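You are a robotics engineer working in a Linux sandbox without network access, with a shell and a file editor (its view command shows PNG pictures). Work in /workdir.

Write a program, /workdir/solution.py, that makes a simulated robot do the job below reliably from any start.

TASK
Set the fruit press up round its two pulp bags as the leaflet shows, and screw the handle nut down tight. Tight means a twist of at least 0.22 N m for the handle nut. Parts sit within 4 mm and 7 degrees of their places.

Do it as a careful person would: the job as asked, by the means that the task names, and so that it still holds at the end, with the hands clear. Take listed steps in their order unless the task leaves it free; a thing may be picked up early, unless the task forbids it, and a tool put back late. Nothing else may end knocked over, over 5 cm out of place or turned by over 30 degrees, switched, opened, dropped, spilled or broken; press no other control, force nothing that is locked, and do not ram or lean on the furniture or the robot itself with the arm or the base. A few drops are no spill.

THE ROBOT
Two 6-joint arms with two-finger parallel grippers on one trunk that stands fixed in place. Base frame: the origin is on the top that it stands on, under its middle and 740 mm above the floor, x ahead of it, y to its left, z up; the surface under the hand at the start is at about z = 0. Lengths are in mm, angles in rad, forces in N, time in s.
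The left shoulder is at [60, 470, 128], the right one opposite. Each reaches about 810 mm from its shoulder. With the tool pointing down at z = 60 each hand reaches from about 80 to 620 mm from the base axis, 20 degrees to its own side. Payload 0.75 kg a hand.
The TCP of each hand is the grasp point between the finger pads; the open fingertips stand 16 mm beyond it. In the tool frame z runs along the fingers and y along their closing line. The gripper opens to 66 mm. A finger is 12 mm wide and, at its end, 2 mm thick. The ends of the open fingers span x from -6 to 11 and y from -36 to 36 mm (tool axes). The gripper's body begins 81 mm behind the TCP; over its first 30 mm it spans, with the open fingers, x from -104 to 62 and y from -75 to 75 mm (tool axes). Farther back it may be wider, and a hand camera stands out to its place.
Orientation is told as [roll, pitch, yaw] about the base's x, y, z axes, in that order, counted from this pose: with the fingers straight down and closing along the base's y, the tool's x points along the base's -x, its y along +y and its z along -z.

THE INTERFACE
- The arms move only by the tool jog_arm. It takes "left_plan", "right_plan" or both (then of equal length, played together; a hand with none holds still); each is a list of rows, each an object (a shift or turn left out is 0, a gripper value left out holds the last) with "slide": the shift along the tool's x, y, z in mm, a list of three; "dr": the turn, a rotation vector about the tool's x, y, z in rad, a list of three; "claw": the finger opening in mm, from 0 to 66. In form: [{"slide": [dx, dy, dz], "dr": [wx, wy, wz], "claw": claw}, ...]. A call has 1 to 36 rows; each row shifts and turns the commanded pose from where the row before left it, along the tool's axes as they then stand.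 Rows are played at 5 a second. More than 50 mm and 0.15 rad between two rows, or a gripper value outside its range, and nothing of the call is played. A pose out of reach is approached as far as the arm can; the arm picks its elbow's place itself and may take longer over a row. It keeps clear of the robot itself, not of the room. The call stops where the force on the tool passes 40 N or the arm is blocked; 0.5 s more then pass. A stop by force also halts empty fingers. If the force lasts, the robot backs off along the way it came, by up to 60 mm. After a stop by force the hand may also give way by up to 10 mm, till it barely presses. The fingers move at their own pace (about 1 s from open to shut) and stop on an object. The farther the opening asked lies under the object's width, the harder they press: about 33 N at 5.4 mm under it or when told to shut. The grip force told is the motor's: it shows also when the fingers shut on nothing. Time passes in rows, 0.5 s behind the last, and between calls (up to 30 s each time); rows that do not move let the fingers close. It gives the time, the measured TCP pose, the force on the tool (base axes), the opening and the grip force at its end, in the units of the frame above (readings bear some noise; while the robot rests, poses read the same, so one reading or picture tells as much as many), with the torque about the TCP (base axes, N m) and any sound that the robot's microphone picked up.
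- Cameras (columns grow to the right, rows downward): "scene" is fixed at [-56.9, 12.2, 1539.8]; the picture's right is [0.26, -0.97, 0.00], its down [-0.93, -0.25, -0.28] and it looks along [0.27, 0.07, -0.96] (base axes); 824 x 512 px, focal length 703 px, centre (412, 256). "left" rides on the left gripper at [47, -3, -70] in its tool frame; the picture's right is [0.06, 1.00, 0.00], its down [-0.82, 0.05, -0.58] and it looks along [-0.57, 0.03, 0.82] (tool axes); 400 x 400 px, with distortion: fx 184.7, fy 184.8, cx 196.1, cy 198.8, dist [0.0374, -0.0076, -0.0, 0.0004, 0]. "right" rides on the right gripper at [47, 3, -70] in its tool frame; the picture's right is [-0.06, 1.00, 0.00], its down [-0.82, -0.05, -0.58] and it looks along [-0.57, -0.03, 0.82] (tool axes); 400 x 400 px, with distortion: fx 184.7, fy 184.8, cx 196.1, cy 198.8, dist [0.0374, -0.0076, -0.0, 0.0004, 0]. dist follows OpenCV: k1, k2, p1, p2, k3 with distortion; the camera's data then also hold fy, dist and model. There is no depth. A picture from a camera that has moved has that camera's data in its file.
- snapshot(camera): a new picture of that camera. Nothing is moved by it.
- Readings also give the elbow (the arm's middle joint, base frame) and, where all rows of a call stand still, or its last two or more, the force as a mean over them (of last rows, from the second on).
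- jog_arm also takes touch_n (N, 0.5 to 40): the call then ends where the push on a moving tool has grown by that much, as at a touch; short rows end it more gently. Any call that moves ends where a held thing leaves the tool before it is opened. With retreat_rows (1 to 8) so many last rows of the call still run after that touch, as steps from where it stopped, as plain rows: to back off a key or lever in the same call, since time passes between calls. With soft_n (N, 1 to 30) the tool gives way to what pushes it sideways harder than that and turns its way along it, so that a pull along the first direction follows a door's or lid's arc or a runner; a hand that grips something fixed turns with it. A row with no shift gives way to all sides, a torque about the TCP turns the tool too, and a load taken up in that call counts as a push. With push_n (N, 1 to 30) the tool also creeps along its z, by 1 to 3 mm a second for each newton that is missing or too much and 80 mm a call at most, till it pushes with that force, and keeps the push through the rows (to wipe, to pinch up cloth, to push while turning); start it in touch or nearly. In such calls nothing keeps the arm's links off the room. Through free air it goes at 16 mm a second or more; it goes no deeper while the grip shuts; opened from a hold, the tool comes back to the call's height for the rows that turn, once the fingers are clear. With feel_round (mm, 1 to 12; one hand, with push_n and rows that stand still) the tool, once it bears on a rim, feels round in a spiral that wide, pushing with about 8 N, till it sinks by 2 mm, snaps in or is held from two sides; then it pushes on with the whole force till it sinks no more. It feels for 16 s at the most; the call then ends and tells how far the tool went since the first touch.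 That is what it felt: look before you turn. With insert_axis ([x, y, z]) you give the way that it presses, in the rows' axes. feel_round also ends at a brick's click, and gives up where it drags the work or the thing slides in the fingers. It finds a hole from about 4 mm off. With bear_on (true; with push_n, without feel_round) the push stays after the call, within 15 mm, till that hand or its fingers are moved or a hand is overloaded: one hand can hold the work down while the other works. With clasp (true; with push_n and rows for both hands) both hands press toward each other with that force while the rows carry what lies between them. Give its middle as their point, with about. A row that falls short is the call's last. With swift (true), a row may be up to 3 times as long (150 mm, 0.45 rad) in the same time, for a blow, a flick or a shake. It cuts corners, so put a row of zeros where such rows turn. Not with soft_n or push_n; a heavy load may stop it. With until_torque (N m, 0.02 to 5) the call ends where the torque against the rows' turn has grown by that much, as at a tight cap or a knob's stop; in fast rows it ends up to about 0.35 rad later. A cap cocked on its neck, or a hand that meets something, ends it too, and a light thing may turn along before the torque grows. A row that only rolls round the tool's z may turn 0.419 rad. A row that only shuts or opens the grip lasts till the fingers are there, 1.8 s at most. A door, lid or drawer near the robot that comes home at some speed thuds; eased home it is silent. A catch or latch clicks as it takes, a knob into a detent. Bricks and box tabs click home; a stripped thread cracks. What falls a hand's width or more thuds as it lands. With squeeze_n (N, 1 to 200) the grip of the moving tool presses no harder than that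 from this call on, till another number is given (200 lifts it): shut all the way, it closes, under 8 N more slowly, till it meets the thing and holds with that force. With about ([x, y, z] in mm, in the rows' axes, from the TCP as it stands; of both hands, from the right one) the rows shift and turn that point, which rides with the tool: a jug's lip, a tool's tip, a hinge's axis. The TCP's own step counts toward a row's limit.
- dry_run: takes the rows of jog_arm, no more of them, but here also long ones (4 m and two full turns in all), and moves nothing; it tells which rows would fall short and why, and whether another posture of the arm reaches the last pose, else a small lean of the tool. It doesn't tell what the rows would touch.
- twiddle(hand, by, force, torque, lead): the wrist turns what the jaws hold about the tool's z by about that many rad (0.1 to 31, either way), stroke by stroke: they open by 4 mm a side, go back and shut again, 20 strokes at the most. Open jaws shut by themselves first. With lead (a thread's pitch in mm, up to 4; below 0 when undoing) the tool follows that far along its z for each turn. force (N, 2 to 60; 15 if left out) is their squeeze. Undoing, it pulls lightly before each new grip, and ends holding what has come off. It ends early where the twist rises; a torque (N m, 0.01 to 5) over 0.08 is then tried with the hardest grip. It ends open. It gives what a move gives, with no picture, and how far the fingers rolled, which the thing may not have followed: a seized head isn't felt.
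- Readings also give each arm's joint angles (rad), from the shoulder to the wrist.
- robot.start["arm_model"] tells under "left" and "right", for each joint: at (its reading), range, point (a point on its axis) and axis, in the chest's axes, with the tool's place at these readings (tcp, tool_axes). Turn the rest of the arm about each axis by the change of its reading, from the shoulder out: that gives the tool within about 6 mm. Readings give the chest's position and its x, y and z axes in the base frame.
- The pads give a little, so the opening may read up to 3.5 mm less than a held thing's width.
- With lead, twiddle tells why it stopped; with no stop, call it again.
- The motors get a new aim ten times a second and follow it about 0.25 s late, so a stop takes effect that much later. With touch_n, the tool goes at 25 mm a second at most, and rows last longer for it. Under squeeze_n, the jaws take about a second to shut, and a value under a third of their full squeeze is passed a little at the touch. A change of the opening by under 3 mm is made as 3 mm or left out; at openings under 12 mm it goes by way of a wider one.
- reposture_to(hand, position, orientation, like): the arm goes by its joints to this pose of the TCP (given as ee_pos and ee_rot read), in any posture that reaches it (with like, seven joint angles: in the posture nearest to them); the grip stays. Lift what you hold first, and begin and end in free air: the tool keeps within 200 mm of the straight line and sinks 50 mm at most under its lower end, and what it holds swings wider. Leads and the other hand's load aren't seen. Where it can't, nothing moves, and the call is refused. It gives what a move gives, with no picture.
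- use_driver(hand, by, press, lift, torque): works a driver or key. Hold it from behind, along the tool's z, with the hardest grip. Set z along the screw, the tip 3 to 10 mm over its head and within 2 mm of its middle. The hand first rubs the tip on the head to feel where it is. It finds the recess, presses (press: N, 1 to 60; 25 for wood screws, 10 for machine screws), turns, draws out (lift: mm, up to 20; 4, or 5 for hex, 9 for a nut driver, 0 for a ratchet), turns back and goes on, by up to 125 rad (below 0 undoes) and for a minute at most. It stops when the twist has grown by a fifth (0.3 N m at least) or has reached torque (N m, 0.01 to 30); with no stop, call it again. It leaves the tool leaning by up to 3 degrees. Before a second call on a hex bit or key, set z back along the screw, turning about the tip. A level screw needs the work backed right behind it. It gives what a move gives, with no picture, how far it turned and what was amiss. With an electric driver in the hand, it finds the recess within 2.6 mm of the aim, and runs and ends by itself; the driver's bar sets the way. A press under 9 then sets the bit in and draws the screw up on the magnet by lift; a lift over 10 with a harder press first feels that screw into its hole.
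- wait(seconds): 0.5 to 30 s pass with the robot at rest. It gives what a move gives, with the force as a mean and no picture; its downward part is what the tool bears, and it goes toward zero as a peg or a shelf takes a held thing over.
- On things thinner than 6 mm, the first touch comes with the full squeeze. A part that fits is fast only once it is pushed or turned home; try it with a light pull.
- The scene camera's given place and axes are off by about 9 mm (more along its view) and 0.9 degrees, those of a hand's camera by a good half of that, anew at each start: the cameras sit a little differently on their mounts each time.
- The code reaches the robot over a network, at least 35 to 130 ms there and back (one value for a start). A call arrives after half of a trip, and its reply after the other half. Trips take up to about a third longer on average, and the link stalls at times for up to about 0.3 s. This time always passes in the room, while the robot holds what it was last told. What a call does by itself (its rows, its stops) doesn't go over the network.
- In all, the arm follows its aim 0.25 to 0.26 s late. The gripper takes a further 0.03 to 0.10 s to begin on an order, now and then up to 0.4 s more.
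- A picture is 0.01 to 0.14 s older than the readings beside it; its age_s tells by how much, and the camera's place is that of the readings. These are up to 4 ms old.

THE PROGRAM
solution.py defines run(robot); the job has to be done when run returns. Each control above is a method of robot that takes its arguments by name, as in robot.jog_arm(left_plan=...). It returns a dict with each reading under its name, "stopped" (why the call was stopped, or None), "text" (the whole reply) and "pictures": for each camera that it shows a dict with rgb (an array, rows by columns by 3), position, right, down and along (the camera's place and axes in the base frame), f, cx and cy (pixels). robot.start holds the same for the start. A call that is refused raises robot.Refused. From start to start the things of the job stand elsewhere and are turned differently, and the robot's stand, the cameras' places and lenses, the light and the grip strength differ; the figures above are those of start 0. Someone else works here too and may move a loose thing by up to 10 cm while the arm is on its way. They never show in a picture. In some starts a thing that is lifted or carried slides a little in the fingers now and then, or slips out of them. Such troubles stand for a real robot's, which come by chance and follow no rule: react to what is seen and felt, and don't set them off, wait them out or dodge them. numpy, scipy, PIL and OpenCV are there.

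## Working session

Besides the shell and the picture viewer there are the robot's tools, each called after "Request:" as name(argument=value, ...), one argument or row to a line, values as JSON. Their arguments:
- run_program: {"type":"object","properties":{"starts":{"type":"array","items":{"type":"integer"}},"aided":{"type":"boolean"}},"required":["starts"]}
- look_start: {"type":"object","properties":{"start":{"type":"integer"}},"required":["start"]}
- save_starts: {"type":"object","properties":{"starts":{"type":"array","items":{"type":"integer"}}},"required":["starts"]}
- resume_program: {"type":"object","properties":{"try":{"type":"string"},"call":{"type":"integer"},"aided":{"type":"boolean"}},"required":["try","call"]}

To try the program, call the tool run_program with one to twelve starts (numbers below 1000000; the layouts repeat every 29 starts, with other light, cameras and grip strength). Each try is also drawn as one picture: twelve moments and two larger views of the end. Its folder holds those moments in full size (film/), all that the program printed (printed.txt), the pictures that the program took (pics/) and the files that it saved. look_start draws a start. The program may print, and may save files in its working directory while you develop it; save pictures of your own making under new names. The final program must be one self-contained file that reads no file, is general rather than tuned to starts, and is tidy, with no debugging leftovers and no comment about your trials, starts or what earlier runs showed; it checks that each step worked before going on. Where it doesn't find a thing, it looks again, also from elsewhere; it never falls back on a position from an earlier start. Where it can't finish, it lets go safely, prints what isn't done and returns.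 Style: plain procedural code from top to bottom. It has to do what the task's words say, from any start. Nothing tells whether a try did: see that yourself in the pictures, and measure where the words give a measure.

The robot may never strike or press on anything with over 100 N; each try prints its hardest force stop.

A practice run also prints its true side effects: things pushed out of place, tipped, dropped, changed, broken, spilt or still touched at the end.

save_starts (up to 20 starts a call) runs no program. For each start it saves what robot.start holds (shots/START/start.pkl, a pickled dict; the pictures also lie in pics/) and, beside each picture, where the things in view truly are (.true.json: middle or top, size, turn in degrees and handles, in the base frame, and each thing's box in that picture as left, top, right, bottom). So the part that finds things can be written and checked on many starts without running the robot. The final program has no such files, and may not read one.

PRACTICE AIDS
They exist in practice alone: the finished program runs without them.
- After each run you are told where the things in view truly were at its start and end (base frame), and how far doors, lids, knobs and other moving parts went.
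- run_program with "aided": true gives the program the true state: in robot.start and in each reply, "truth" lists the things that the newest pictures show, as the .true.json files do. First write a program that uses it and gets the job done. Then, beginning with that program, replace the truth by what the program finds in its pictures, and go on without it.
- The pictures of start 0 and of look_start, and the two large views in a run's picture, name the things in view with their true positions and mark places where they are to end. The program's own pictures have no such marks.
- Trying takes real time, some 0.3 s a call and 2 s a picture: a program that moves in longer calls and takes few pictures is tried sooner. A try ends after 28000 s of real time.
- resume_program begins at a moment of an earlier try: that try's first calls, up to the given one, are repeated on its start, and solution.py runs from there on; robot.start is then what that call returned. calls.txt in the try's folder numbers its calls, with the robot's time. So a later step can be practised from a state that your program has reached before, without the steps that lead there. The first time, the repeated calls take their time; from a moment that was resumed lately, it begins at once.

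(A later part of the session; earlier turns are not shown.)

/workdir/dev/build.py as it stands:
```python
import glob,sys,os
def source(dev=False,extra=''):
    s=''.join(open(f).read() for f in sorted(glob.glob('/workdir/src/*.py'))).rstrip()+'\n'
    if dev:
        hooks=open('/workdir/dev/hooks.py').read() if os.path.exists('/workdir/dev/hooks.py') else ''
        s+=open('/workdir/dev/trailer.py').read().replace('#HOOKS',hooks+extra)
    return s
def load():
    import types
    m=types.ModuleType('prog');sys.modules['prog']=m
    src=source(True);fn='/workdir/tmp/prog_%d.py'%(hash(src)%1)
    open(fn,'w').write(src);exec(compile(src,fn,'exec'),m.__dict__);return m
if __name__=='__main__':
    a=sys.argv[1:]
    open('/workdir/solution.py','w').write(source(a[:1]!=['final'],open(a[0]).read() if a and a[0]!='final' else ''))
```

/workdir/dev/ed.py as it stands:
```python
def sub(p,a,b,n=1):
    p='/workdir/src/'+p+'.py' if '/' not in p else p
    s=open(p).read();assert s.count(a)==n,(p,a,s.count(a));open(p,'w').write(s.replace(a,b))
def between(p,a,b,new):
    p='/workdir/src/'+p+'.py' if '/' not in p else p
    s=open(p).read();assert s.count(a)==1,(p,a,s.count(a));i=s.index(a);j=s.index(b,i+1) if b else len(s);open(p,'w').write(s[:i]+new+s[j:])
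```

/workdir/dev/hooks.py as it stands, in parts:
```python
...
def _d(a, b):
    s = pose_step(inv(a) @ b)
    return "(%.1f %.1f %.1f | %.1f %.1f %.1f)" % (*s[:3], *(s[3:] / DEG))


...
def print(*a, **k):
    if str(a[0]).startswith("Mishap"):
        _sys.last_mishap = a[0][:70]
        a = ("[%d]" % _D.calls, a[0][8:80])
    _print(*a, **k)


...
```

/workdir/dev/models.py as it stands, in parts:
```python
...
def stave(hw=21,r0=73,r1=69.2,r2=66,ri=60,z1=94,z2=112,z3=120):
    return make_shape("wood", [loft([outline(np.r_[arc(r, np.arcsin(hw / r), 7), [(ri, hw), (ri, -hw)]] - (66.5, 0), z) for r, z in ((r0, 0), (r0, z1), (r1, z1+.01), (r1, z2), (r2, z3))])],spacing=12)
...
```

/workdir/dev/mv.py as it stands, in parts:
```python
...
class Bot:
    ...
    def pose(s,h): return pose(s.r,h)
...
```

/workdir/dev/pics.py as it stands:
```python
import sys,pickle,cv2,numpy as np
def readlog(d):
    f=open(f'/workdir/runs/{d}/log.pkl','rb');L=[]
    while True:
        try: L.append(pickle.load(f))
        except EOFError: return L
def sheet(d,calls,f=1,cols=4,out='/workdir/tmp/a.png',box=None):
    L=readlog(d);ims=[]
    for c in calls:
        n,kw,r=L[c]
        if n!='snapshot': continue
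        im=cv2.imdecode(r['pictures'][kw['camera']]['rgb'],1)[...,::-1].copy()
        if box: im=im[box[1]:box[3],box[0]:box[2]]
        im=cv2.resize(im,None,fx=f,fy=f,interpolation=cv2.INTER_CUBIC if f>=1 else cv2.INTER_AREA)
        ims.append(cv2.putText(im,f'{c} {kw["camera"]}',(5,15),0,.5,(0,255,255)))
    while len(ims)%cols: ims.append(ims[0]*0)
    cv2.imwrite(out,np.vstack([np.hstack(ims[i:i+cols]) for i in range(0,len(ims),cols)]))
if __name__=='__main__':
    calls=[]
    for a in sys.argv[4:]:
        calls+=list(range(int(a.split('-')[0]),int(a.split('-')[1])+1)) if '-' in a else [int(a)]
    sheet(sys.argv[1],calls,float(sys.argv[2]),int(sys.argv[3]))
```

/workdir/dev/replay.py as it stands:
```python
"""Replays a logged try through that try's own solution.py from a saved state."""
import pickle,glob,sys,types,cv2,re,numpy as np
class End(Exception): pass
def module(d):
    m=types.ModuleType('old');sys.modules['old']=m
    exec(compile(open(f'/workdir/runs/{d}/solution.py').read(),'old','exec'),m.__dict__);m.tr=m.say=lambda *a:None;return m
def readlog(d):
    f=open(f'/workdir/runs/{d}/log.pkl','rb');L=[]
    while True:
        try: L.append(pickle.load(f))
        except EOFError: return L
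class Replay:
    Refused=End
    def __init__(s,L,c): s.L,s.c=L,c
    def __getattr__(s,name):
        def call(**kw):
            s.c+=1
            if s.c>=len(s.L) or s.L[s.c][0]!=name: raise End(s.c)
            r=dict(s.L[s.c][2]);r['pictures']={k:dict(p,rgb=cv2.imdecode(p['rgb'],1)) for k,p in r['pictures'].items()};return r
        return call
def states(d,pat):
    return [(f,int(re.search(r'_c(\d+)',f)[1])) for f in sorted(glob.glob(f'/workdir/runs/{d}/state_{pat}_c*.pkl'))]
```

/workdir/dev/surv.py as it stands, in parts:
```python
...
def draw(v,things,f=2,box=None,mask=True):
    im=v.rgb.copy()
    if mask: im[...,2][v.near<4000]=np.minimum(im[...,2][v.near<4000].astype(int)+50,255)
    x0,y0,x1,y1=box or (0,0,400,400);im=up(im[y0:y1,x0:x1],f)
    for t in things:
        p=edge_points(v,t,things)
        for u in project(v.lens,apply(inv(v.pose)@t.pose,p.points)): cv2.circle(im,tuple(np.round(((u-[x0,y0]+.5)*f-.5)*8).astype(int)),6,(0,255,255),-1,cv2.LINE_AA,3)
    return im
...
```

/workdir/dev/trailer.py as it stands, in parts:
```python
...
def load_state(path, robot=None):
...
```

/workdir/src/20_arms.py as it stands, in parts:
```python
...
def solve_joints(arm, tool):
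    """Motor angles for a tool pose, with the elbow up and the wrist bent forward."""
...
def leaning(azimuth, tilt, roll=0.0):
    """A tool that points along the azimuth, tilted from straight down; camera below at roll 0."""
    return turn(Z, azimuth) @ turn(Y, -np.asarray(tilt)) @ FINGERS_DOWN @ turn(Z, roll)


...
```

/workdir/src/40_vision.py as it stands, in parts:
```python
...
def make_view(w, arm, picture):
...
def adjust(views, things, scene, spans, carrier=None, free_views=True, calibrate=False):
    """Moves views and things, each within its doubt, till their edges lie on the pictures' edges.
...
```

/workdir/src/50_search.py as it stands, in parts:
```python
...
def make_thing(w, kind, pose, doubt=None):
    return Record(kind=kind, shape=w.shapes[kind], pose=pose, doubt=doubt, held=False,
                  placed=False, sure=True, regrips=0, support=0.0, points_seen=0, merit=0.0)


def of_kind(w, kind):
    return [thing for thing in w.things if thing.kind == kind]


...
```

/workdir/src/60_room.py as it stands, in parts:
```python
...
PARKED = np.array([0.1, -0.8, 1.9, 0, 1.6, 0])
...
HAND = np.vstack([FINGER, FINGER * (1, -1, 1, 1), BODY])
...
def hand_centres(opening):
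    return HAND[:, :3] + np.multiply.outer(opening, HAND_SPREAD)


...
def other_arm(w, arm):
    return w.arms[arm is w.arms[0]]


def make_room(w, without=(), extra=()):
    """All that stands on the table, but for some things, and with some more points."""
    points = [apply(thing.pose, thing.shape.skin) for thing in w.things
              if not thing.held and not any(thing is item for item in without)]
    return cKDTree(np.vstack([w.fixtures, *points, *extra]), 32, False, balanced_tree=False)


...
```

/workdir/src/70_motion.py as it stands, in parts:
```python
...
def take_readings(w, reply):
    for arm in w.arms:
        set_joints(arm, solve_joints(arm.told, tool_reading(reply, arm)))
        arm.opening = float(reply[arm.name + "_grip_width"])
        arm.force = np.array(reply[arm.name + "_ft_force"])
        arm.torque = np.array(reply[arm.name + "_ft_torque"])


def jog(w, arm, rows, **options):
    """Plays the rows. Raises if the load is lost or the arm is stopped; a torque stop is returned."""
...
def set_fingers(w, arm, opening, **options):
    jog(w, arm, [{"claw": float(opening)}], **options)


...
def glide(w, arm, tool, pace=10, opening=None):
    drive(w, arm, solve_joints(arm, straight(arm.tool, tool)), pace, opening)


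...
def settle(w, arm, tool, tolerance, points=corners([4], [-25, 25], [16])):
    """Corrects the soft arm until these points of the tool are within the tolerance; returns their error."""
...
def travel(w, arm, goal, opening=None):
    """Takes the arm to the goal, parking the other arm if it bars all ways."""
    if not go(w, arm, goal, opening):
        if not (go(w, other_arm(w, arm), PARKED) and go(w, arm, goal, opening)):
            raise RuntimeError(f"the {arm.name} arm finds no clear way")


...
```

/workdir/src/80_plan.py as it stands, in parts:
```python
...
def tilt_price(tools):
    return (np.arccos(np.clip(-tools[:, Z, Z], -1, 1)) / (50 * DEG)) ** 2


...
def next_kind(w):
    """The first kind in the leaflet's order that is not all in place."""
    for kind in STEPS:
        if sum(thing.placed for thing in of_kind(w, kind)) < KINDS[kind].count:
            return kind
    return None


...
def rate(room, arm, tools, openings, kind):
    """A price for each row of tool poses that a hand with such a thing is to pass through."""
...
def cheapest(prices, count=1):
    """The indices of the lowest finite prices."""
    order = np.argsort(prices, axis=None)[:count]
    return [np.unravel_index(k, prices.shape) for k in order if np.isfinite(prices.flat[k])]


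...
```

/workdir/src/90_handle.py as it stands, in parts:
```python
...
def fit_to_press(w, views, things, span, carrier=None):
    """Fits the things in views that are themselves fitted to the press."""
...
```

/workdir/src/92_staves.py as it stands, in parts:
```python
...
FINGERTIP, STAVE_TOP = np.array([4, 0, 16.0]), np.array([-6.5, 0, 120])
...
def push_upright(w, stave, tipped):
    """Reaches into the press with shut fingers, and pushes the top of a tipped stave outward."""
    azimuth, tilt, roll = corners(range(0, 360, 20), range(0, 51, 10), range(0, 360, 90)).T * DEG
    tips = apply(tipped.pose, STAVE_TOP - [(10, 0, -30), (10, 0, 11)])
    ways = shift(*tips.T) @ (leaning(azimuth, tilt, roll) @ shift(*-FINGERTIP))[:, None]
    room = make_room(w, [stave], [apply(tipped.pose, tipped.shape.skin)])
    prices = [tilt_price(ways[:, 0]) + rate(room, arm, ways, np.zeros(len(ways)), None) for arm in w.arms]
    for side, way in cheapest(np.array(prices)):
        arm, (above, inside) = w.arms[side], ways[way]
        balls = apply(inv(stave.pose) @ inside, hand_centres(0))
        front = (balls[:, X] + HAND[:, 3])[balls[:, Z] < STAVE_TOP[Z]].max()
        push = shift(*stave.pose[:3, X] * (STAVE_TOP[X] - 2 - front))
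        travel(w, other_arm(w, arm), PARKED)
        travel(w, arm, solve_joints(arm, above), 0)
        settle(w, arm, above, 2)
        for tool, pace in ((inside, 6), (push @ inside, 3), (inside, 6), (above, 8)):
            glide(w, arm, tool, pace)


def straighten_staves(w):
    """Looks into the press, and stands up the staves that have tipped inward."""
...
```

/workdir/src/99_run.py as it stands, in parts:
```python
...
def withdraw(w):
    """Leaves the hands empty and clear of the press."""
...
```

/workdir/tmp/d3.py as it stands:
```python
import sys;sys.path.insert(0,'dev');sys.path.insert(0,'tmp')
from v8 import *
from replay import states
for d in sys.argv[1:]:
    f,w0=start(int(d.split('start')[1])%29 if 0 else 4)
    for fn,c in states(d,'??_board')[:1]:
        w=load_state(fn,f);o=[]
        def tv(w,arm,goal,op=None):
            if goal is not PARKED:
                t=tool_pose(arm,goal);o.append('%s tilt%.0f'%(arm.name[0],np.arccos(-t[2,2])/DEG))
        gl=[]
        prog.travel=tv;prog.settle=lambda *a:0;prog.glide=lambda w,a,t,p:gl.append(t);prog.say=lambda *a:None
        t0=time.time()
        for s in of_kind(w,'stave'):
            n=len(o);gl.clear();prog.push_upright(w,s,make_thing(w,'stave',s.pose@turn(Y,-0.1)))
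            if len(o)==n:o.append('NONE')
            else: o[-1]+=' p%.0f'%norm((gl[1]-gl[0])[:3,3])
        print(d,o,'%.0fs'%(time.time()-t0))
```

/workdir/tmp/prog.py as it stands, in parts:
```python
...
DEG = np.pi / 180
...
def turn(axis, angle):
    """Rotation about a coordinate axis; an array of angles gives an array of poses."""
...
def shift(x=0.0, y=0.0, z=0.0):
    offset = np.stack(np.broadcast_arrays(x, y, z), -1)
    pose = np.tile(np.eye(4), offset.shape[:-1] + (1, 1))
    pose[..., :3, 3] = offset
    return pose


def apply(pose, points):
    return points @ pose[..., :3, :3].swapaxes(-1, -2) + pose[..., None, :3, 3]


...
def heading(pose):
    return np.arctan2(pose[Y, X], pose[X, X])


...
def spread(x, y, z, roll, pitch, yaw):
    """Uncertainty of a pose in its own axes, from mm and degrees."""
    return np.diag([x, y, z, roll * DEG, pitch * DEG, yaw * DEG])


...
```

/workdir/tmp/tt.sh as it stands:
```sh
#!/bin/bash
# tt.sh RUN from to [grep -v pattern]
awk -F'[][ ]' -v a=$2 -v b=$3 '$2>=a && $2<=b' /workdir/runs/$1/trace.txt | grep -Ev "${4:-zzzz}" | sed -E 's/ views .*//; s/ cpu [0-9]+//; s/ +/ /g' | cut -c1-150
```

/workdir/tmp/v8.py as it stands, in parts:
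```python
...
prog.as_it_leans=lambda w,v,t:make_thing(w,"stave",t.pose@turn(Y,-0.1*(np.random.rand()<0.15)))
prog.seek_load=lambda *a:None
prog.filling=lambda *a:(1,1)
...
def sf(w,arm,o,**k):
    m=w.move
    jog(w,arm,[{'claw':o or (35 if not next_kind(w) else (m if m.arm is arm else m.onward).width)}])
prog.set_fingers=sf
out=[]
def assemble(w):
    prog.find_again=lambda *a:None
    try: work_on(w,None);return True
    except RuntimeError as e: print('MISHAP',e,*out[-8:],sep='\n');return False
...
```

```bash
cd /workdir; cat > tmp/r1.py <<'E'

class _Done(Exception):
    pass

_plan = plan_move
def plan_move(w):
    if next_kind(w) == "block":
        straighten_staves(w)
        raise _Done
    return _plan(w)

def run(robot):
    w = load_state("/workdir/runs/022_start68/state_17_board_c485.pkl", robot)
    take_readings(w, robot.start)
    try:
        assemble(w)
    except _Done:
        pass
    withdraw(w)
E
timeout 280 python tmp/v8.py 4 | tail -5; grep -c PUSH tmp/o4.txt; python dev/build.py tmp/r1.py
```

```text
travel False right err 65.6
travel True left err 0.0
   route None
travel False right err 65.6
4 False cpu 20 sim 544 calls 220 pics 88 noroute 2 travels 59 [10, 14, 14, 14, 15, 15, 15, 15, 15, 15] strokes 0
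0
```

```bash
cd /workdir; timeout 280 python tmp/v8.py 4 | head -20; tail -32 tmp/o4.txt | cut -c1-160
```

```text
[0 0s] tighten 0.50
4 True cpu 28 sim 1054 calls 420 pics 154 noroute 0 travels 89 [10, 12, 12, 14, 14, 14, 14, 15, 15, 15] strokes 19
stroke False az -120 T [ 0.02 -0.02  0.01] F [1.  1.  0.8]
settle 0 calls 0.0
hub h 187.3 sup 1.00
stroke False az -120 T [ 0.02 -0.02  0.01] F [1.  1.  0.8]
settle 0 calls 0.0
hub h 186.6 sup 1.00
stroke False az -120 T [ 0.02 -0.02  0.01] F [1.  1.  0.8]
settle 0 calls 0.0
hub h 185.9 sup 1.00
stroke False az -120 T [ 0.02 -0.02  0.01] F [1.  1.  0.8]
settle 0 calls 0.0
hub h 185.3 sup 1.00
stroke False az -120 T [ 0.02 -0.02  0.01] F [1.  1.  0.8]
settle 0 calls 0.0
hub h 184.6 sup 1.00
stroke False az -120 T [ 0.02 -0.02  0.01] F [1.  1.  0.8]
settle 0 calls 0.0
hub h 183.9 sup 1.00
stroke False az -120 T [ 0.02 -0.02  0.01] F [1.  1.  0.8]
settle 0 calls 0.0
hub h 183.3 sup 1.00
stroke False az -120 T [ 0.02 -0.02  0.01] F [1.  1.  0.8]
settle 0 calls 0.0
hub h 182.6 sup 1.00
stroke True az -120 T [0.  0.  0.5] F [1.  1.  0.8]
settle 0 calls 0.0
hub h 181.9 sup 1.00
   glide 0 err [-0. -0.  0.] F [1.  1.  0.8] Tz 0.50
   glide 30 err [ 0.  0. -0.] F [1.  1.  0.8] Tz 0.50
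travel True left err 0.0
   route 49 pts mingap 27
travel True right err 0.0
```

```bash
cd /workdir; sed -i 's/^out=\[\]/out=[];np.random.seed(int(__import__("os").environ.get("SEED",0)))/' tmp/v8.py; for s in 1 2 3 4 5 6; do SEED=$s timeout 100 python tmp/v8.py 4 | cut -c1-140 | head -22; done
```

```text
[0 0s] PUSH stave 270
[0 0s] PUSH stave 90
[0 0s] PUSH stave 135
[0 0s] PUSH stave 315
[0 0s] PUSH stave 270
[0 0s] PUSH stave 270
[0 0s] PUSH stave 0
[0 0s] PUSH stave 315
[0 0s] PUSH stave 315
[0 0s] PUSH stave 90
[0 0s] tighten 0.50
4 True cpu 34 sim 1277 calls 489 pics 170 noroute 0 travels 121 [-5, -5, -5, 5, 7, 10, 10, 10, 10, 11] strokes 19
[0 0s] PUSH stave 180
[0 0s] PUSH stave 90
[0 0s] PUSH stave 0
[0 0s] PUSH stave 135
[0 0s] PUSH stave 225
MISHAP
the left arm finds no clear way
   glide 41 err [-0. -0.  0.] F [1.  1.  0.8] Tz 0.01
   route 45 pts mingap 14
travel True right err 0.0
   route None
travel False left err 518.4
travel True right err 0.0
   route None
travel False left err 518.4
4 False cpu 21 sim 653 calls 253 pics 96 noroute 2 travels 75 [-5, 5, 8, 10, 11, 14, 14, 14, 14, 14] strokes 0
[0 0s] PUSH stave 315
[0 0s] PUSH stave 45
[0 0s] PUSH stave 270
[0 0s] PUSH stave 45
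[0 0s] tighten 0.50
4 True cpu 29 sim 1202 calls 463 pics 162 noroute 0 travels 109 [-5, -5, -5, -5, 10, 10, 11, 11, 12, 12] strokes 19
[0 0s] PUSH stave 225
MISHAP
the left arm finds no clear way
travel True right err 0.0
   route 42 pts mingap 39
travel True right err 0.0
   route None
travel False left err 518.4
travel True right err 0.0
   route None
travel False left err 518.4
4 False cpu 19 sim 544 calls 220 pics 88 noroute 2 travels 59 [10, 14, 14, 14, 15, 15, 15, 15, 15, 15] strokes 0
[0 0s] PUSH stave 270
[0 0s] tighten 0.50
4 True cpu 27 sim 1082 calls 426 pics 158 noroute 0 travels 95 [10, 12, 12, 14, 14, 14, 14, 15, 15, 15] strokes 19
[0 0s] PUSH stave 0
[0 0s] PUSH stave 90
[0 0s] PUSH stave 90
[0 0s] PUSH stave 270
[0 0s] tighten 0.50
4 True cpu 28 sim 1169 calls 450 pics 166 noroute 0 travels 109 [7, 10, 12, 12, 14, 14, 14, 14, 14, 15] strokes 19
```

```bash
cd /workdir; python - <<'E'
import sys;sys.path.insert(0,'dev')
from ed import *
sub('92_staves','''        travel(w, arm, solve_joints(arm, above), 0)
''','''        set_fingers(w, arm, 0)
        travel(w, arm, solve_joints(arm, above))
''')
s=open('tmp/v8.py').read()
s=s.replace("    m=w.move\n    jog(","    m=w.move\n    if not o and not k: return jog(w,arm,[{'claw':0}])\n    jog(")
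open('tmp/v8.py','w').write(s)
E
sed -i 's/^prog.seek_load=/prog.say=lambda *a:None\nprog.seek_load=/' tmp/v8.py; for s in 1 2 3 4; do SEED=$s timeout 100 python tmp/v8.py 4 23 | cut -c1-140 | head -22; done; sed -n 125,214p src/60_room.py
```

```text
4 True cpu 29 sim 1281 calls 497 pics 170 noroute 0 travels 121 [4, 4, 4, 5, 6, 6, 6, 7, 10, 10] strokes 19
23 True cpu 28 sim 1240 calls 478 pics 166 noroute 0 travels 118 [3, 5, 5, 5, 5, 6, 6, 8, 8, 8] strokes 15
4 True cpu 27 sim 1255 calls 487 pics 166 noroute 0 travels 118 [2, 3, 5, 6, 6, 7, 7, 8, 10, 11] strokes 19
23 True cpu 27 sim 1151 calls 443 pics 162 noroute 0 travels 107 [3, 3, 6, 9, 9, 10, 11, 12, 12, 13] strokes 15
4 True cpu 26 sim 1200 calls 465 pics 162 noroute 0 travels 109 [4, 5, 5, 6, 10, 10, 11, 11, 12, 12] strokes 19
23 True cpu 25 sim 1125 calls 434 pics 162 noroute 0 travels 106 [3, 6, 9, 10, 11, 12, 12, 13, 14, 14] strokes 15
4 True cpu 26 sim 1164 calls 452 pics 166 noroute 0 travels 109 [2, 7, 10, 11, 12, 12, 13, 14, 14, 14] strokes 19
23 True cpu 24 sim 1052 calls 416 pics 154 noroute 0 travels 93 [6, 10, 11, 12, 12, 13, 14, 14, 15, 15] strokes 15
    torque = shoulder_load(arm, joints, MASSES.get(kind, 0))
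    return np.where(torque < 12.4, 4 * np.clip(torque - 11.2, 0, None) ** 2, np.inf)


def low_postures(arm, goal):
    """Postures that hold the load upright and low, on the way to the goal and to either side of it."""
    loads = tool_pose(arm, np.linspace(arm.joints, goal, 8)) @ arm.grip
    places = np.linspace(loads[0, :2, 3], loads[-1, :2, 3], len(loads))
    aside = unit(places[-1] - places[0])[::-1] * (-1, 1)
    turns = turn(Z, np.array([heading(load) for load in loads])) @ inv(arm.grip)
    return [reach(arm, shift(*(places + off * aside).T, height) @ turns)
            for off in (0, -70, 70, -150, 150) for height in (CARRY, 100, 160, loads[-1, Z, 3])]


def way_points(arm, goal, low, extra):
    """Postures round the straight way to the goal; extra ones are scattered at random."""
    direct = np.linspace(arm.joints, goal, 5)
    tools = tool_pose(arm, direct)
    inward = unit((arm.stand - tools)[:, :2, 3]).T
    lifted = [reach(arm, shift(*(back * inward), up) @ tools)
              for up in (60, 130, 210) for back in (0, 90, 190)]
    drawn = [reach(arm, tools[[0, -1]] @ shift(z=-back)) for back in (40, 100)]
    folded = [direct + share * (PARKED - direct) * (0, 1, 1, 0, 0.5, 0) for share in (0.2, 0.5, 1)]
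    nodes = np.vstack(lifted + drawn + folded + (low_postures(arm, goal) if low else []))
    nodes = nodes[~np.isnan(nodes[:, 0])]
    random = np.random.default_rng(extra)
    scattered = random.choice(np.vstack([nodes, direct, direct]), extra) + random.normal(
        size=(extra, 6)) * random.uniform(10, 70, (extra, 1)) / JOINT_LEVERS
    return np.vstack([nodes, np.clip(scattered, JOINT_LOW, JOINT_HIGH)])


def cheapest_route(nodes, toll, caution):
    """The cheapest way from the first node to the second, as joint angles and gaps, or None.

    Legs are examined only once they look best; caution makes long unexamined legs look worse.
    """
    tolls, lengths = toll(nodes)[0], norm((nodes[:, None] - nodes) * JOINT_LEVERS, axis=-1) + 1e-3
    costs = lengths * (tolls[:, None] + tolls) / 2 * (1 + caution * lengths) + 40
    best, route, legs = np.inf, None, {}
    while len(legs) < (150 if route is None else 30):
        total, previous = dijkstra(costs, indices=1, return_predecessors=True)
        if best <= 1.1 * total[0]:
            break
        stops = [0]
        while stops[-1] != 1:
            stops.append(previous[stops[-1]])
        chain = list(zip(stops, stops[1:]))
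        for a, b in set(chain) - set(legs):
            joints = np.linspace(nodes[a], nodes[b], int(lengths[a, b] / 18) + 2)[1:]
            cost, gaps = toll(joints)
            legs[a, b] = np.c_[joints, gaps]
            costs[a, b] = costs[b, a] = lengths[a, b] * cost.mean() + 40
        if sum(costs[leg] for leg in chain) < best:
            best, route = sum(costs[leg] for leg in chain), np.vstack([legs[leg] for leg in chain])
    return None if route is None else (route[:, :6], route[:, 6])


def find_route(w, arm, goal):
    """A way to the goal that keeps wide of all things, or None.

    An empty hand goes high. A load goes low and upright where it can, in case it falls.
    """
    room, load = room_round(w, arm), load_points(arm)
    ends = np.array([arm.joints, goal])
    end_gaps = clearance(room, arm, ends, arm.opening, load)
    if end_gaps[1] < -6:
        return None

    def toll(joints):
        gaps, tools = clearance(room, arm, joints, arm.opening, load), tool_pose(arm, joints)
        away = norm((joints[:, None] - ends) * JOINT_LEVERS, axis=-1)
        needed = np.minimum((end_gaps - 2 + 0.12 * away).min(1), 14)
        height = apply(tools, HAND[:1, :3] if load is None else load)[..., Z].min(-1)
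        cost = 1 + 8 * (1 - gaps / FAR) ** 3
        if low:
            cost += np.clip(height - CARRY, 0, None) / 40
        else:
            cost += np.clip(170 - height, 0, None) / 25
        if arm.load:
            cost += (5 * np.sqrt(np.clip(1 - (tools @ arm.grip)[:, Z, Z], 0, 0.2))
                     + np.minimum(burden(arm, joints, arm.load.kind), 20))
        return np.where(gaps > needed, cost, np.inf), gaps

    for low, extra in [(True, 0)] * bool(arm.load) + [(False, 0), (False, 60), (False, 200)]:
        route = cheapest_route(np.vstack([ends, way_points(arm, goal, low, extra)]), toll, low / 500)
        if route:
            return route
    return None
```

```bash
cd /workdir; python - <<'E'
import sys;sys.path.insert(0,'dev')
from ed import *
between('92_staves','''    tips = apply(tipped.pose''','''def straighten_staves''','''    tips = apply(tipped.pose, STAVE_TOP + [(20, 0, 45), (-10, 0, 16), (-10, 0, -11)])
    ways = shift(*tips.T) @ (leaning(azimuth, tilt, roll) @ shift(*-FINGERTIP))[:, None]
    room, shut = make_room(w, [stave], [apply(tipped.pose, tipped.shape.skin)]), np.zeros(len(ways))
    prices = [tilt_price(ways[:, 0]) + 3 * rate(room, arm, ways[:, :2], shut, None)
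              + rate(room, arm, ways[:, 1:], shut, None) for arm in w.arms]
    for side, way in cheapest(np.array(prices)):
        arm, (outside, above, inside) = w.arms[side], ways[way]
        balls = apply(inv(stave.pose) @ inside, hand_centres(0))
        front = (balls[:, X] + HAND[:, 3])[balls[:, Z] < STAVE_TOP[Z]].max()
        pushed = shift(*stave.pose[:3, X] * (STAVE_TOP[X] - 2 - front)) @ inside
        travel(w, other_arm(w, arm), PARKED)
        set_fingers(w, arm, 0)
        travel(w, arm, solve_joints(arm, outside))
        settle(w, arm, above, 2)
        for tool, pace in ((inside, 6), (pushed, 3), (inside, 6), (above, 8), (outside, 10)):
            glide(w, arm, tool, pace)


''')
E
tail -22 src/92_staves.py; for s in 1 2; do SEED=$s timeout 100 python tmp/v8.py 4 23 | cut -c1-140 | head -22; done;  timeout 500 python tmp/d3.py $(ls runs | grep ^022) 2>&1 | tail -12
```

```text
        front = (balls[:, X] + HAND[:, 3])[balls[:, Z] < STAVE_TOP[Z]].max()
        pushed = shift(*stave.pose[:3, X] * (STAVE_TOP[X] - 2 - front)) @ inside
        travel(w, other_arm(w, arm), PARKED)
        set_fingers(w, arm, 0)
        travel(w, arm, solve_joints(arm, outside))
        settle(w, arm, above, 2)
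        for tool, pace in ((inside, 6), (pushed, 3), (inside, 6), (above, 8), (outside, 10)):
            glide(w, arm, tool, pace)


def straighten_staves(w):
    """Looks into the press, and stands up the staves that have tipped inward."""
    for _ in range(3):
        views = look_round(w, apply(w.tray, circle(55, 130)), 165, w.things, 4)
        fit_to_press(w, views, [], 6)
        pairs = [(stave, as_it_leans(w, views, stave)) for stave in of_kind(w, "stave")]
        pairs = [(stave, seen) for stave, seen in pairs
                 if apply(inv(stave.pose) @ seen.pose, STAVE_TOP)[0, X] < STAVE_TOP[X] - TIPPED]
        if not pairs:
            return
        for stave, tipped in pairs:
            push_upright(w, stave, tipped)
4 True cpu 29 sim 1314 calls 515 pics 170 noroute 0 travels 125 [10, 12, 12, 14, 14, 14, 14, 15, 15, 15] strokes 19
23 True cpu 29 sim 1241 calls 491 pics 166 noroute 0 travels 118 [6, 10, 11, 12, 12, 13, 14, 14, 15, 15] strokes 15
4 True cpu 28 sim 1255 calls 498 pics 166 noroute 0 travels 116 [10, 12, 12, 14, 14, 14, 14, 15, 15, 15] strokes 19
23 True cpu 28 sim 1134 calls 444 pics 162 noroute 0 travels 107 [6, 10, 11, 12, 12, 13, 14, 14, 15, 15] strokes 15
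022_start38 ['l tilt40 p13', 'l tilt50 p13', 'l tilt40 p12', 'l tilt40 p11', 'l tilt40 p12', 'r tilt50 p13', 'r tilt50 p14', 'l tilt40 p12'] 1s
022_start51 ['l tilt40 p12', 'r tilt50 p12', 'l tilt40 p12', 'l tilt40 p11', 'l tilt50 p13', 'l tilt40 p11', 'l tilt40 p13', 'l tilt40 p11'] 1s
022_start52 ['l tilt40 p11', 'l tilt40 p12', 'l tilt40 p11', 'l tilt50 p13', 'l tilt40 p12', 'l tilt40 p11', 'l tilt40 p11', 'l tilt40 p10'] 1s
022_start60 ['l tilt40 p11', 'l tilt40 p12', 'r tilt40 p13', 'r tilt40 p12', 'l tilt40 p12', 'r tilt50 p13', 'l tilt40 p12', 'l tilt50 p14'] 1s
022_start63 ['l tilt40 p11', 'l tilt40 p13', 'r tilt40 p11', 'l tilt40 p12', 'l tilt50 p14', 'l tilt50 p14', 'l tilt40 p10', 'l tilt40 p11'] 1s
022_start64 ['r tilt40 p11', 'r tilt40 p13', 'r tilt50 p13', 'r tilt50 p13', 'l tilt50 p14', 'r tilt50 p12', 'l tilt40 p11', 'r tilt40 p11'] 1s
022_start66 ['l tilt30 p10', 'l tilt50 p14', 'r tilt50 p13', 'l tilt40 p11', 'l tilt40 p13', 'l tilt50 p13', 'l tilt40 p11', 'l tilt40 p11'] 1s
022_start68 ['r tilt50 p14', 'r tilt50 p12', 'l tilt40 p13', 'l tilt40 p11', 'l tilt50 p13', 'l tilt40 p11', 'l tilt50 p13', 'l tilt40 p11'] 1s
022_start70 ['l tilt40 p11', 'l tilt50 p12', 'l tilt50 p13', 'r tilt50 p12', 'l tilt40 p13', 'l tilt50 p13', 'l tilt40 p10', 'l tilt40 p11'] 1s
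022_start71 ['r tilt50 p14', 'l tilt50 p14', 'l tilt50 p13', 'l tilt40 p12', 'r tilt40 p11', 'l tilt40 p11', 'l tilt40 p12', 'r tilt50 p12'] 1s
022_start75 ['l tilt40 p11', 'r tilt50 p14', 'r tilt50 p12', 'l tilt50 p13', 'r tilt40 p11', 'l tilt40 p13', 'r tilt40 p13', 'l tilt40 p11'] 1s
022_start79 ['r tilt40 p12', 'r tilt40 p11', 'r tilt40 p13', 'r tilt40 p11', 'r tilt50 p13', 'r tilt40 p11', 'r tilt40 p11', 'r tilt40 p11'] 1s
```

```bash
cd /workdir; python dev/build.py tmp/r1.py
```

```text
(no output)
```

Request:
resume_program(
  try="022_start68",
  call=483,
)

```text
start 68: the program ran to its end; ended at 1148 s after 121 calls; force stops 0; side effects: none; picture: runs/023_start68/film.png
truly, at the start (base frame, mm): press base middle [423.0, 82.0, 124.0], turned -91.0 degrees; cage floor middle [325.0, 325.0, 12.0], turned -90.0 degrees; oak stave middle [507.0, 534.0, 68.0], turned -58.0 degrees; oak stave middle [671.0, 391.0, 60.0], turned 62.0 degrees; oak stave middle [659.0, 320.0, 60.0], turned 151.0 degrees; oak stave middle [209.0, 306.0, 60.0], turned 139.0 degrees; oak stave middle [437.0, 346.0, 60.0], turned -87.0 degrees; oak stave middle [625.0, 134.0, 60.0], turned 71.0 degrees; oak stave middle [657.0, 263.0, 60.0], turned 91.0 degrees; oak stave middle [604.0, 601.0, 60.0], turned -65.0 degrees; cage hoop middle [298.0, 569.0, 9.0], turned -163.0 degrees; pulp bag middle [548.0, -114.0, 46.0], turned -113.0 degrees; half-moon board middle [389.0, -112.0, 20.0], turned 157.0 degrees; press block middle [217.0, -4.0, 17.0], turned 163.0 degrees; pulp bag middle [526.0, -275.0, 46.0], turned -95.0 degrees; half-moon board middle [374.0, -391.0, 20.0], turned -51.0 degrees
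truly, at the end (base frame, mm): press base middle [422.0, 82.0, 124.0], turned -91.0 degrees; cage floor middle [427.0, 83.0, 62.0], turned -90.0 degrees; oak stave middle [475.0, 129.0, 116.0], turned -46.0 degrees; oak stave middle [361.0, 82.0, 116.0], turned 89.0 degrees; oak stave middle [427.0, 15.0, 116.0], turned -178.0 degrees; oak stave middle [381.0, 35.0, 116.0], turned 135.0 degrees; oak stave middle [493.0, 82.0, 116.0], turned -90.0 degrees; oak stave middle [474.0, 35.0, 116.0], turned -134.0 degrees; oak stave middle [380.0, 130.0, 116.0], turned 43.0 degrees; oak stave middle [428.0, 149.0, 116.0], turned -3.0 degrees; cage hoop middle [426.0, 82.0, 159.0], turned -90.0 degrees; half-moon board middle [396.0, 82.0, 168.0], turned 92.0 degrees; press block middle [217.0, -4.0, 17.0], turned 163.0 degrees; half-moon board middle [456.0, 81.0, 168.0], turned -88.0 degrees; press block middle [365.0, -226.0, 17.0], turned 57.0 degrees; bridge piece middle [215.0, -115.0, 11.0], turned -169.0 degrees
[121 1148s] END cpu 11 MB 127
```

```bash
cd /workdir; cat runs/023_start68/printed.txt; tmp/tt.sh 023_start68 0 130 "route|travel|settle" | head -130
```

```text
[121 1148s] END cpu 11 MB 127
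[0 882] RECOVER None None
[10 916] CHECK
[10 916] LEAN 315 r 57.7 sup 0.60
[10 916] LEAN 135 r 59.8 sup 0.65
[10 916] LEAN 225 r 60.7 sup 0.72
[10 916] LEAN 45 r 59.8 sup 0.67
[10 916] LEAN 90 r 57.1 sup 0.63
[10 916] LEAN 0 r 60.2 sup 0.74
[10 916] LEAN 270 r 53.3 sup 0.25
[10 916] LEAN 180 r 60.2 sup 0.65
[10 916] ==== MOVE 1 board right press usual tilt 30/30 w 10 from [ 389. -115. 20.] to [399. 80. 148.] lift [ 0. 0. 38.]
[14 930] locate (1.2 0.1 -0.7 | -0.1 0.0 -0.1) merit 0.92
[15 932] glide 51 err [-0. 1.2 -0.6] F [0.6 0.4 0.8] Tz 0.06
[16 934] glide 21 err [ 0.3 -0.1 -0.9] F [-0.2 0.5 0.8] Tz 0.04
[17 935] fingers right 0 -> 9.0
[18 936] glide 38 err [-0.7 -0.1 -1.3] F [-0.6 0.7 -2. ] Tz -0.03
[21 942] fit (-2.6 -2.5 2.7 | 0.3 0.3 -0.4) sup 0.80 n 344
[22 944] glide 7 err [-1.2 1.2 -2.9] F [2.6 5.3 0.7] Tz -0.04
[23 946] glide 26 err [0.4 0.2 1.3] F [-2.1 -2.4 -0.7] Tz -0.08
[25 946] fit (0.3 0.3 -0.2 | -0.1 0.1 0.0) sup 0.77 n 319
[26 947] glide 1 err [0.3 2.5 1.3] F [-1.1 0.6 -0.6] Tz 0.02
[27 948] glide 2 err [-0.6 -1.8 -3. ] F [3.4 6.7 0.4] Tz 0.02
[28 949] glide 2 err [-0.2 -0.8 2.5] F [-1.5 -3.1 -2.1] Tz 0.00
[29 950] glide 2 err [0.7 0.6 2.4] F [-0.8 -1.5 -0.1] Tz -0.06
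[30 950] glide 2 err [ 0.7 -0.2 -1.2] F [ 0. -0.4 0.2] Tz 0.05
[31 952] glide 9 err [ 0.1 -0.1 -4. ] F [-0.5 0.6 0.3] Tz 0.02
[32 953] glide 9 err [-0.2 2.4 3.8] F [0.1 1.4 5.5] Tz 0.03
[33 954] glide 5 err [-0.8 0.2 4.8] F [2.2 4.9 4.2] Tz -0.06
[34 961] jiggle z 169.8
[35 968] jiggle z 165.8
[36 969] glide 5 err [ 0.6 0.4 -0.6] F [0.3 1.1 4.1] Tz 0.00
[36 969] lower True (0.6 -0.8 -1.7 | -0.1 -0.2 0.0)
[37 976] glide 11 err [ 0.8 -1.9 -0.3] F [-3.2 -4.7 -1.4] Tz 0.03
[38 977] glide 9 err [ 1.2 0.4 -1.7] F [3.1 3.6 3.6] Tz 0.05
[39 978] glide 8 err [ 0.9 -0.5 6.1] F [3.8 4.8 2.4] Tz 0.01
[40 985] jiggle z 149.8
[41 986] glide 3 err [0.4 0.8 0.6] F [3.2 3.5 3.6] Tz 0.01
[41 986] lower True (-0.6 -0.9 -0.6 | 0.3 0.4 0.0)
[42 987] fingers right 20.8 -> 21.0
[43 989] glide 55 err [-1.1 -0.1 -0.9] F [2.7 3.9 0.9] Tz 0.03
[45 989] CHECK (2.0 0.9 0.5 | 0.0 0.3 5.0) sup 0.80 n 158
[45 989] fill 0.99 1.3
[45 989] seated (2.0 0.9 0.5 | 0.0 0.3 5.0)
[45 989] ==== MOVE 2 board right table usual tilt 0/0 w 10 from [ 372. -394. 20.] to [130. 100. 0.] lift [ 0. 0. 38.]
[48 1002] locate (0.8 -0.3 0.4 | 0.1 0.1 -0.1) merit 0.88
[49 1004] glide 46 err [ 0.8 -0. 2.7] F [0. 0.7 2. ] Tz -0.02
[50 1005] glide 24 err [-0.3 1.2 -1.2] F [1.3 0.1 2.3] Tz 0.01
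[51 1006] glide 1 err [-1. -1.6 -1.2] F [-1. 0.3 -0.3] Tz -0.02
[52 1007] glide 2 err [0.2 0.4 0.9] F [-1.9 -0.3 -0.7] Tz 0.05
[53 1008] fingers right 0 -> 9.0
[54 1010] glide 38 err [ 0. -0.1 -2.4] F [ 0.4 -0.2 -2.7] Tz -0.01
[57 1016] fit (-0.0 0.1 0.9 | -0.5 0.2 0.3) sup 0.89 n 414
[58 1018] glide 18 err [-0.7 0.6 -0.3] F [1.2 4.7 0.1] Tz 0.00
[60 1018] fit (0.3 0.1 -0.1 | -0.1 0.4 0.0) sup 0.88 n 465
[61 1019] glide 1 err [-0.1 0.6 -1.1] F [ 0.4 7.1 -1.2] Tz 0.00
[62 1020] glide 1 err [-0.4 -0.1 -1.2] F [ 0.7 6.4 -1.4] Tz 0.02
[63 1022] glide 9 err [ 0.9 -0.1 0.7] F [0.7 1.5 0.2] Tz 0.01
[64 1023] glide 8 err [ 0.4 -0.3 2.3] F [0.4 0.7 1.1] Tz 0.03
[65 1024] glide 6 err [-0.6 -0.3 -0.4] F [ 0. 1. -0.2] Tz -0.04
[66 1025] glide 6 err [-0.2 -0.4 1. ] F [ 0. -1.6 4.8] Tz -0.02
[66 1025] lower True (-0.5 -0.5 0.7 | 0.2 -0.2 -0.1)
[67 1027] fingers right 20.8 -> 21.0
[68 1029] glide 55 err [-0. 1.1 -2.1] F [ 1. 0.7 -1.4] Tz 0.00
[69 1029] locate (-0.9 -0.7 -1.1 | -0.0 0.2 -0.3) merit 0.89
[79 1059] CHECK
[79 1059] LEAN 315 r 55.8 sup 0.73
[79 1059] LEAN 135 r 61.3 sup 0.67
[79 1059] LEAN 225 r 59.5 sup 0.53
[79 1059] LEAN 45 r 57.1 sup 0.67
[79 1059] LEAN 90 r 60.4 sup 0.65
[79 1059] LEAN 0 r 56.5 sup 0.73
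[79 1059] LEAN 270 r 58.9 sup 0.49
[79 1059] LEAN 180 r 60.5 sup 0.21
[79 1059] ==== MOVE 3 board left press usual tilt 40/40 w 10 from [130. 99. 19.] to [458. 79. 148.] lift [ 0. 0. 38.]
[82 1069] locate (0.6 0.3 1.7 | -0.2 -0.1 0.1) merit 0.86
[83 1071] glide 47 err [ 0.8 -0.2 1.6] F [0.7 1.7 0.9] Tz 0.06
[84 1073] glide 23 err [-0.4 -1.6 0.7] F [-0.5 0.5 0.3] Tz 0.07
[85 1073] glide 1 err [ 0.6 0.5 -0.4] F [ 0.9 -0.9 0.5] Tz 0.00
[86 1075] fingers left 0 -> 9.0
[87 1077] glide 38 err [ 0.4 0.8 -1.7] F [ 0. 0.1 -2.7] Tz -0.07
[90 1085] fit (1.6 -0.9 1.0 | -0.3 1.2 -0.2) sup 0.74 n 419
[91 1088] glide 28 err [ 1.1 -0.1 -1.4] F [ 4.8 -2.5 0.9] Tz 0.01
[92 1089] glide 1 err [ 0.1 1.6 -0.2] F [ 0.8 -0.1 -1.4] Tz -0.04
[93 1090] glide 1 err [0.4 0. 1.4] F [ 1.4 -0.3 -1.3] Tz 0.01
[95 1090] fit (0.6 0.3 -0.1 | 0.1 -0.7 1.0) sup 0.69 n 349
[96 1092] glide 1 err [ 0.9 0.3 -0.1] F [-3. 2.3 -1.9] Tz 0.05
[97 1093] glide 1 err [ 0.5 0.1 -0.7] F [-3.9 1.8 -1.4] Tz 0.03
[98 1094] glide 9 err [0.6 0.2 0.9] F [2.1 0.4 1.3] Tz 0.01
[99 1096] glide 8 err [ 0.5 -0.5 -2.1] F [ 3.8 -1. 0. ] Tz 0.05
[100 1097] glide 9 err [0.4 0.3 3.9] F [ 3.9 -1.3 0.6] Tz 0.02
[101 1098] glide 5 err [ 0.4 0.5 -0.6] F [ 3.8 -1.9 0.8] Tz 0.01
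[101 1098] lower True (1.4 0.6 -1.3 | -0.1 -0.2 0.2)
[102 1105] glide 11 err [-0.4 -1.2 -1.7] F [ 4. -2.7 0.2] Tz 0.02
[103 1106] glide 9 err [ 2.1 -0.7 5.3] F [ 1.2 -0.2 3.1] Tz 0.03
[104 1107] glide 4 err [-1.9 0.8 -3.6] F [ 1. -0.8 0.9] Tz 0.01
[105 1108] glide 7 err [-0.4 -0.5 1.7] F [ 1.6 -0.9 4.2] Tz -0.01
[106 1109] glide 2 err [ 0.3 -0.4 1.2] F [ 2. -0.8 2.7] Tz 0.02
[106 1109] lower True (-0.0 -0.6 0.0 | -0.6 -0.2 0.1)
[107 1110] fingers left 20.8 -> 20.4
[108 1112] glide 55 err [-4.1 -3.3 -2.7] F [ 2.6 -2. 0.1] Tz 0.06
[110 1112] CHECK (-1.5 -0.3 0.2 | 0.1 0.4 3.1) sup 0.81 n 210
[110 1112] fill 1.00 1.5
[110 1112] seated (-1.5 -0.3 0.2 | 0.1 0.4 3.1)
[120 1143] CHECK
[120 1143] LEAN 315 r 59.2 sup 0.74
[120 1143] LEAN 135 r 61.8 sup 0.72
[120 1143] LEAN 225 r 60.2 sup 0.58
[120 1143] LEAN 45 r 59.7 sup 0.67
[120 1143] LEAN 90 r 60.5 sup 0.68
[120 1143] LEAN 0 r 59.0 sup 0.82
[120 1143] LEAN 270 r 58.2 sup 0.30
[120 1143] LEAN 180 r 61.0 sup 0.68
```

```bash
cd /workdir; python dev/pics.py 023_start68 1.5 2 1-10
```

```text
(no output)
```

View /workdir/tmp/a.png

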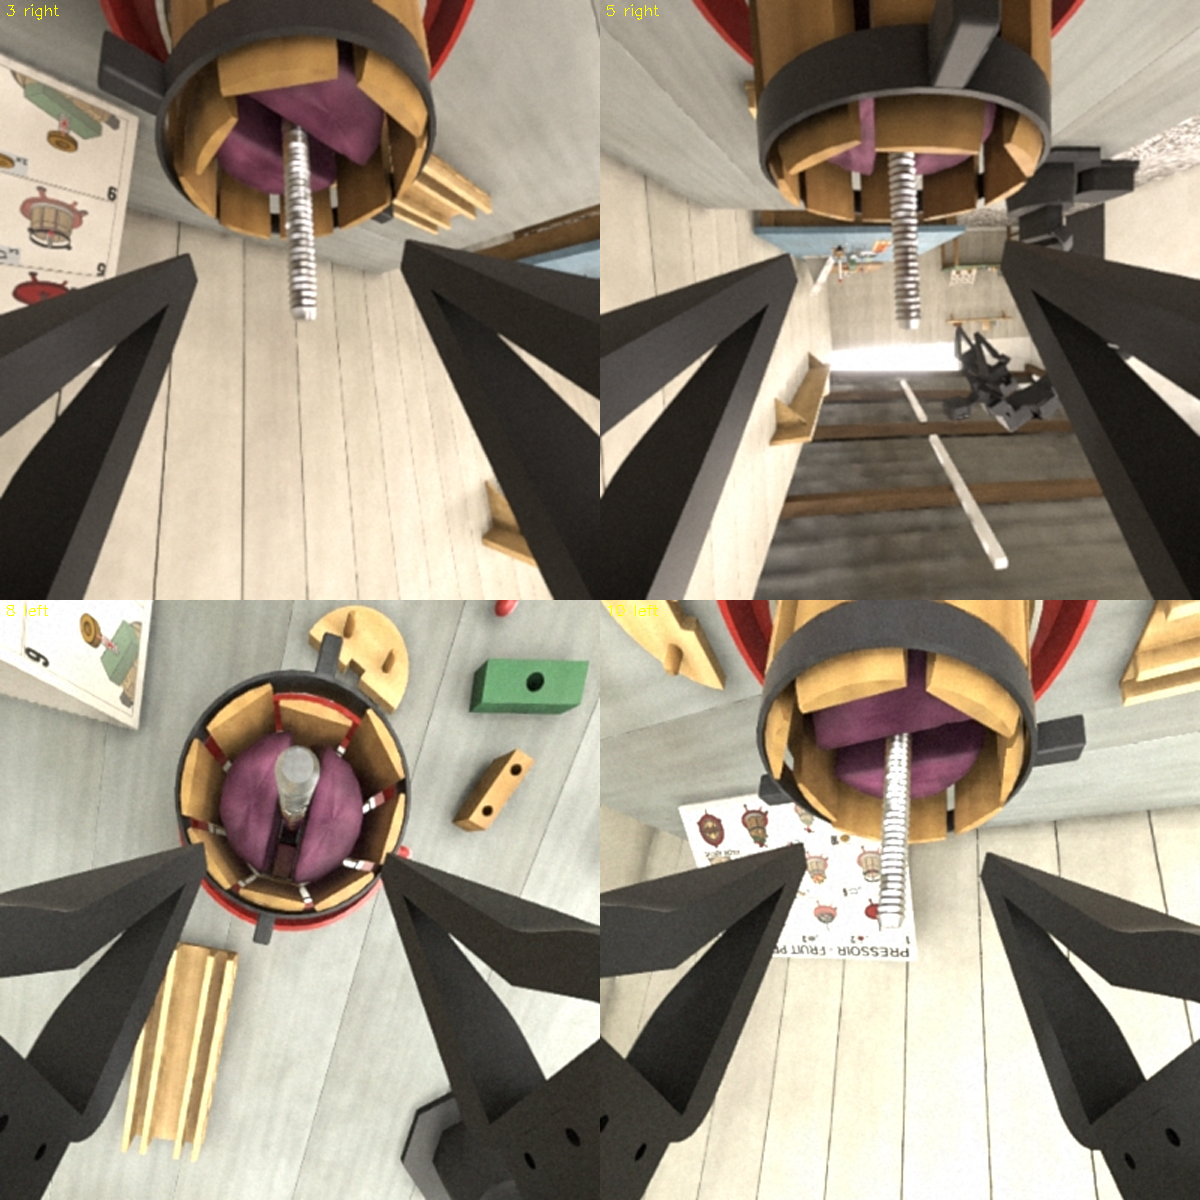

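```bash
cd /workdir; cat > tmp/d4.py <<'E'
import sys;sys.path.insert(0,'dev')
from replay import *
import build
m=build.load();globals().update({k:v for k,v in vars(m).items() if k[0]!='_' and k not in('print','End','states')})
m.tr=m.say=lambda *a:None
from surv import draw
def views(w,L,calls):
    V=[]
    for c in calls:
        n,kw,r=L[c]
        if n!='snapshot': continue
        take_readings(w,[x[2] for x in L[:c] if 'left_ee_pos' in x[2]][-1]);arm=[a for a in w.arms if a.name==kw['camera']][0]
        p=r['pictures'][arm.name];V.append(make_view(w,arm,dict(p,rgb=cv2.imdecode(p['rgb'],1))))
    return V
if __name__=='__main__':
    L=readlog('023_start68');w=load_state('runs/022_start68/state_17_board_c485.pkl')
    V=views(w,L,range(1,11));fit_to_press(w,V,[],6);print([round(v.support,2) for v in V])
    for t in of_kind(w,'stave'):
        a=round(heading(inv(w.tray)@t.pose)/DEG/45)*45%360;seat=w.tray@turn(Z,a*DEG)@shift(66.5,0,7.2)
        print(a,m._d(seat,t.pose))
        if a==270:
          for base in (t.pose,seat):
            for lean in (0,2.5,4,5,6,7):
              tr=make_thing(w,'stave',base@turn(Y,-lean*DEG),spread(.4,.6,.4,.6,1.2,1))
              adjust(V,[tr],[tr if i is t else i for i in w.things],(3,2),None,False)
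              print('   ',lean,m._d(seat,tr.pose),'%.2f'%tr.support,tr.points_seen)
    ims=[draw(v,w.things,2,(50,0,350,300)) for v in V]
    cv2.imwrite('tmp/a.png',np.vstack([np.hstack(ims[:2]),np.hstack(ims[2:])])[...,::-1])
E
timeout 200 python tmp/d4.py
```

```text
[np.float64(0.56), np.float64(0.57), np.float64(0.55), np.float64(0.56)]
315 (-0.0 -0.1 -0.4 | -0.1 -0.1 0.3)
135 (1.3 -0.1 -0.2 | 0.2 -0.2 -0.0)
225 (0.8 -0.0 -0.1 | -0.0 -0.3 -0.3)
45 (0.1 0.9 0.0 | 0.2 -0.3 0.6)
90 (1.1 0.8 0.0 | 0.1 -0.4 0.6)
0 (0.0 0.6 0.2 | -0.1 -0.2 0.1)
270 (0.0 -0.2 0.3 | -0.0 -1.1 0.6)
    0 (-0.3 0.1 0.0 | -0.3 -1.0 2.3) 0.16 310
    2.5 (-0.1 -0.5 0.0 | -0.3 -3.2 0.1) 0.25 304
    4 (0.3 -0.5 0.6 | -0.0 -5.5 -0.3) 0.64 330
    5 (0.3 -0.6 0.6 | -0.0 -5.5 -0.5) 0.65 326
    6 (0.4 -0.4 -0.7 | 0.2 -7.4 0.3) 0.25 331
    7 (0.4 -0.6 0.6 | 0.1 -8.1 -0.7) 0.21 336
    0 (0.1 0.1 -1.0 | -0.3 -0.4 0.8) 0.17 325
    2.5 (-0.1 -0.1 0.5 | -0.2 -2.6 0.6) 0.27 303
    4 (0.3 -0.4 -1.0 | -0.0 -5.1 -0.7) 0.47 321
    5 (0.3 -0.4 0.6 | 0.0 -5.5 -0.4) 0.65 327
    6 (0.3 -0.5 0.6 | -0.0 -5.5 -0.4) 0.65 324
    7 (0.3 -0.4 -0.7 | 0.2 -7.3 -0.2) 0.24 328
180 (1.2 -0.0 0.1 | 0.2 -0.2 0.4)
```

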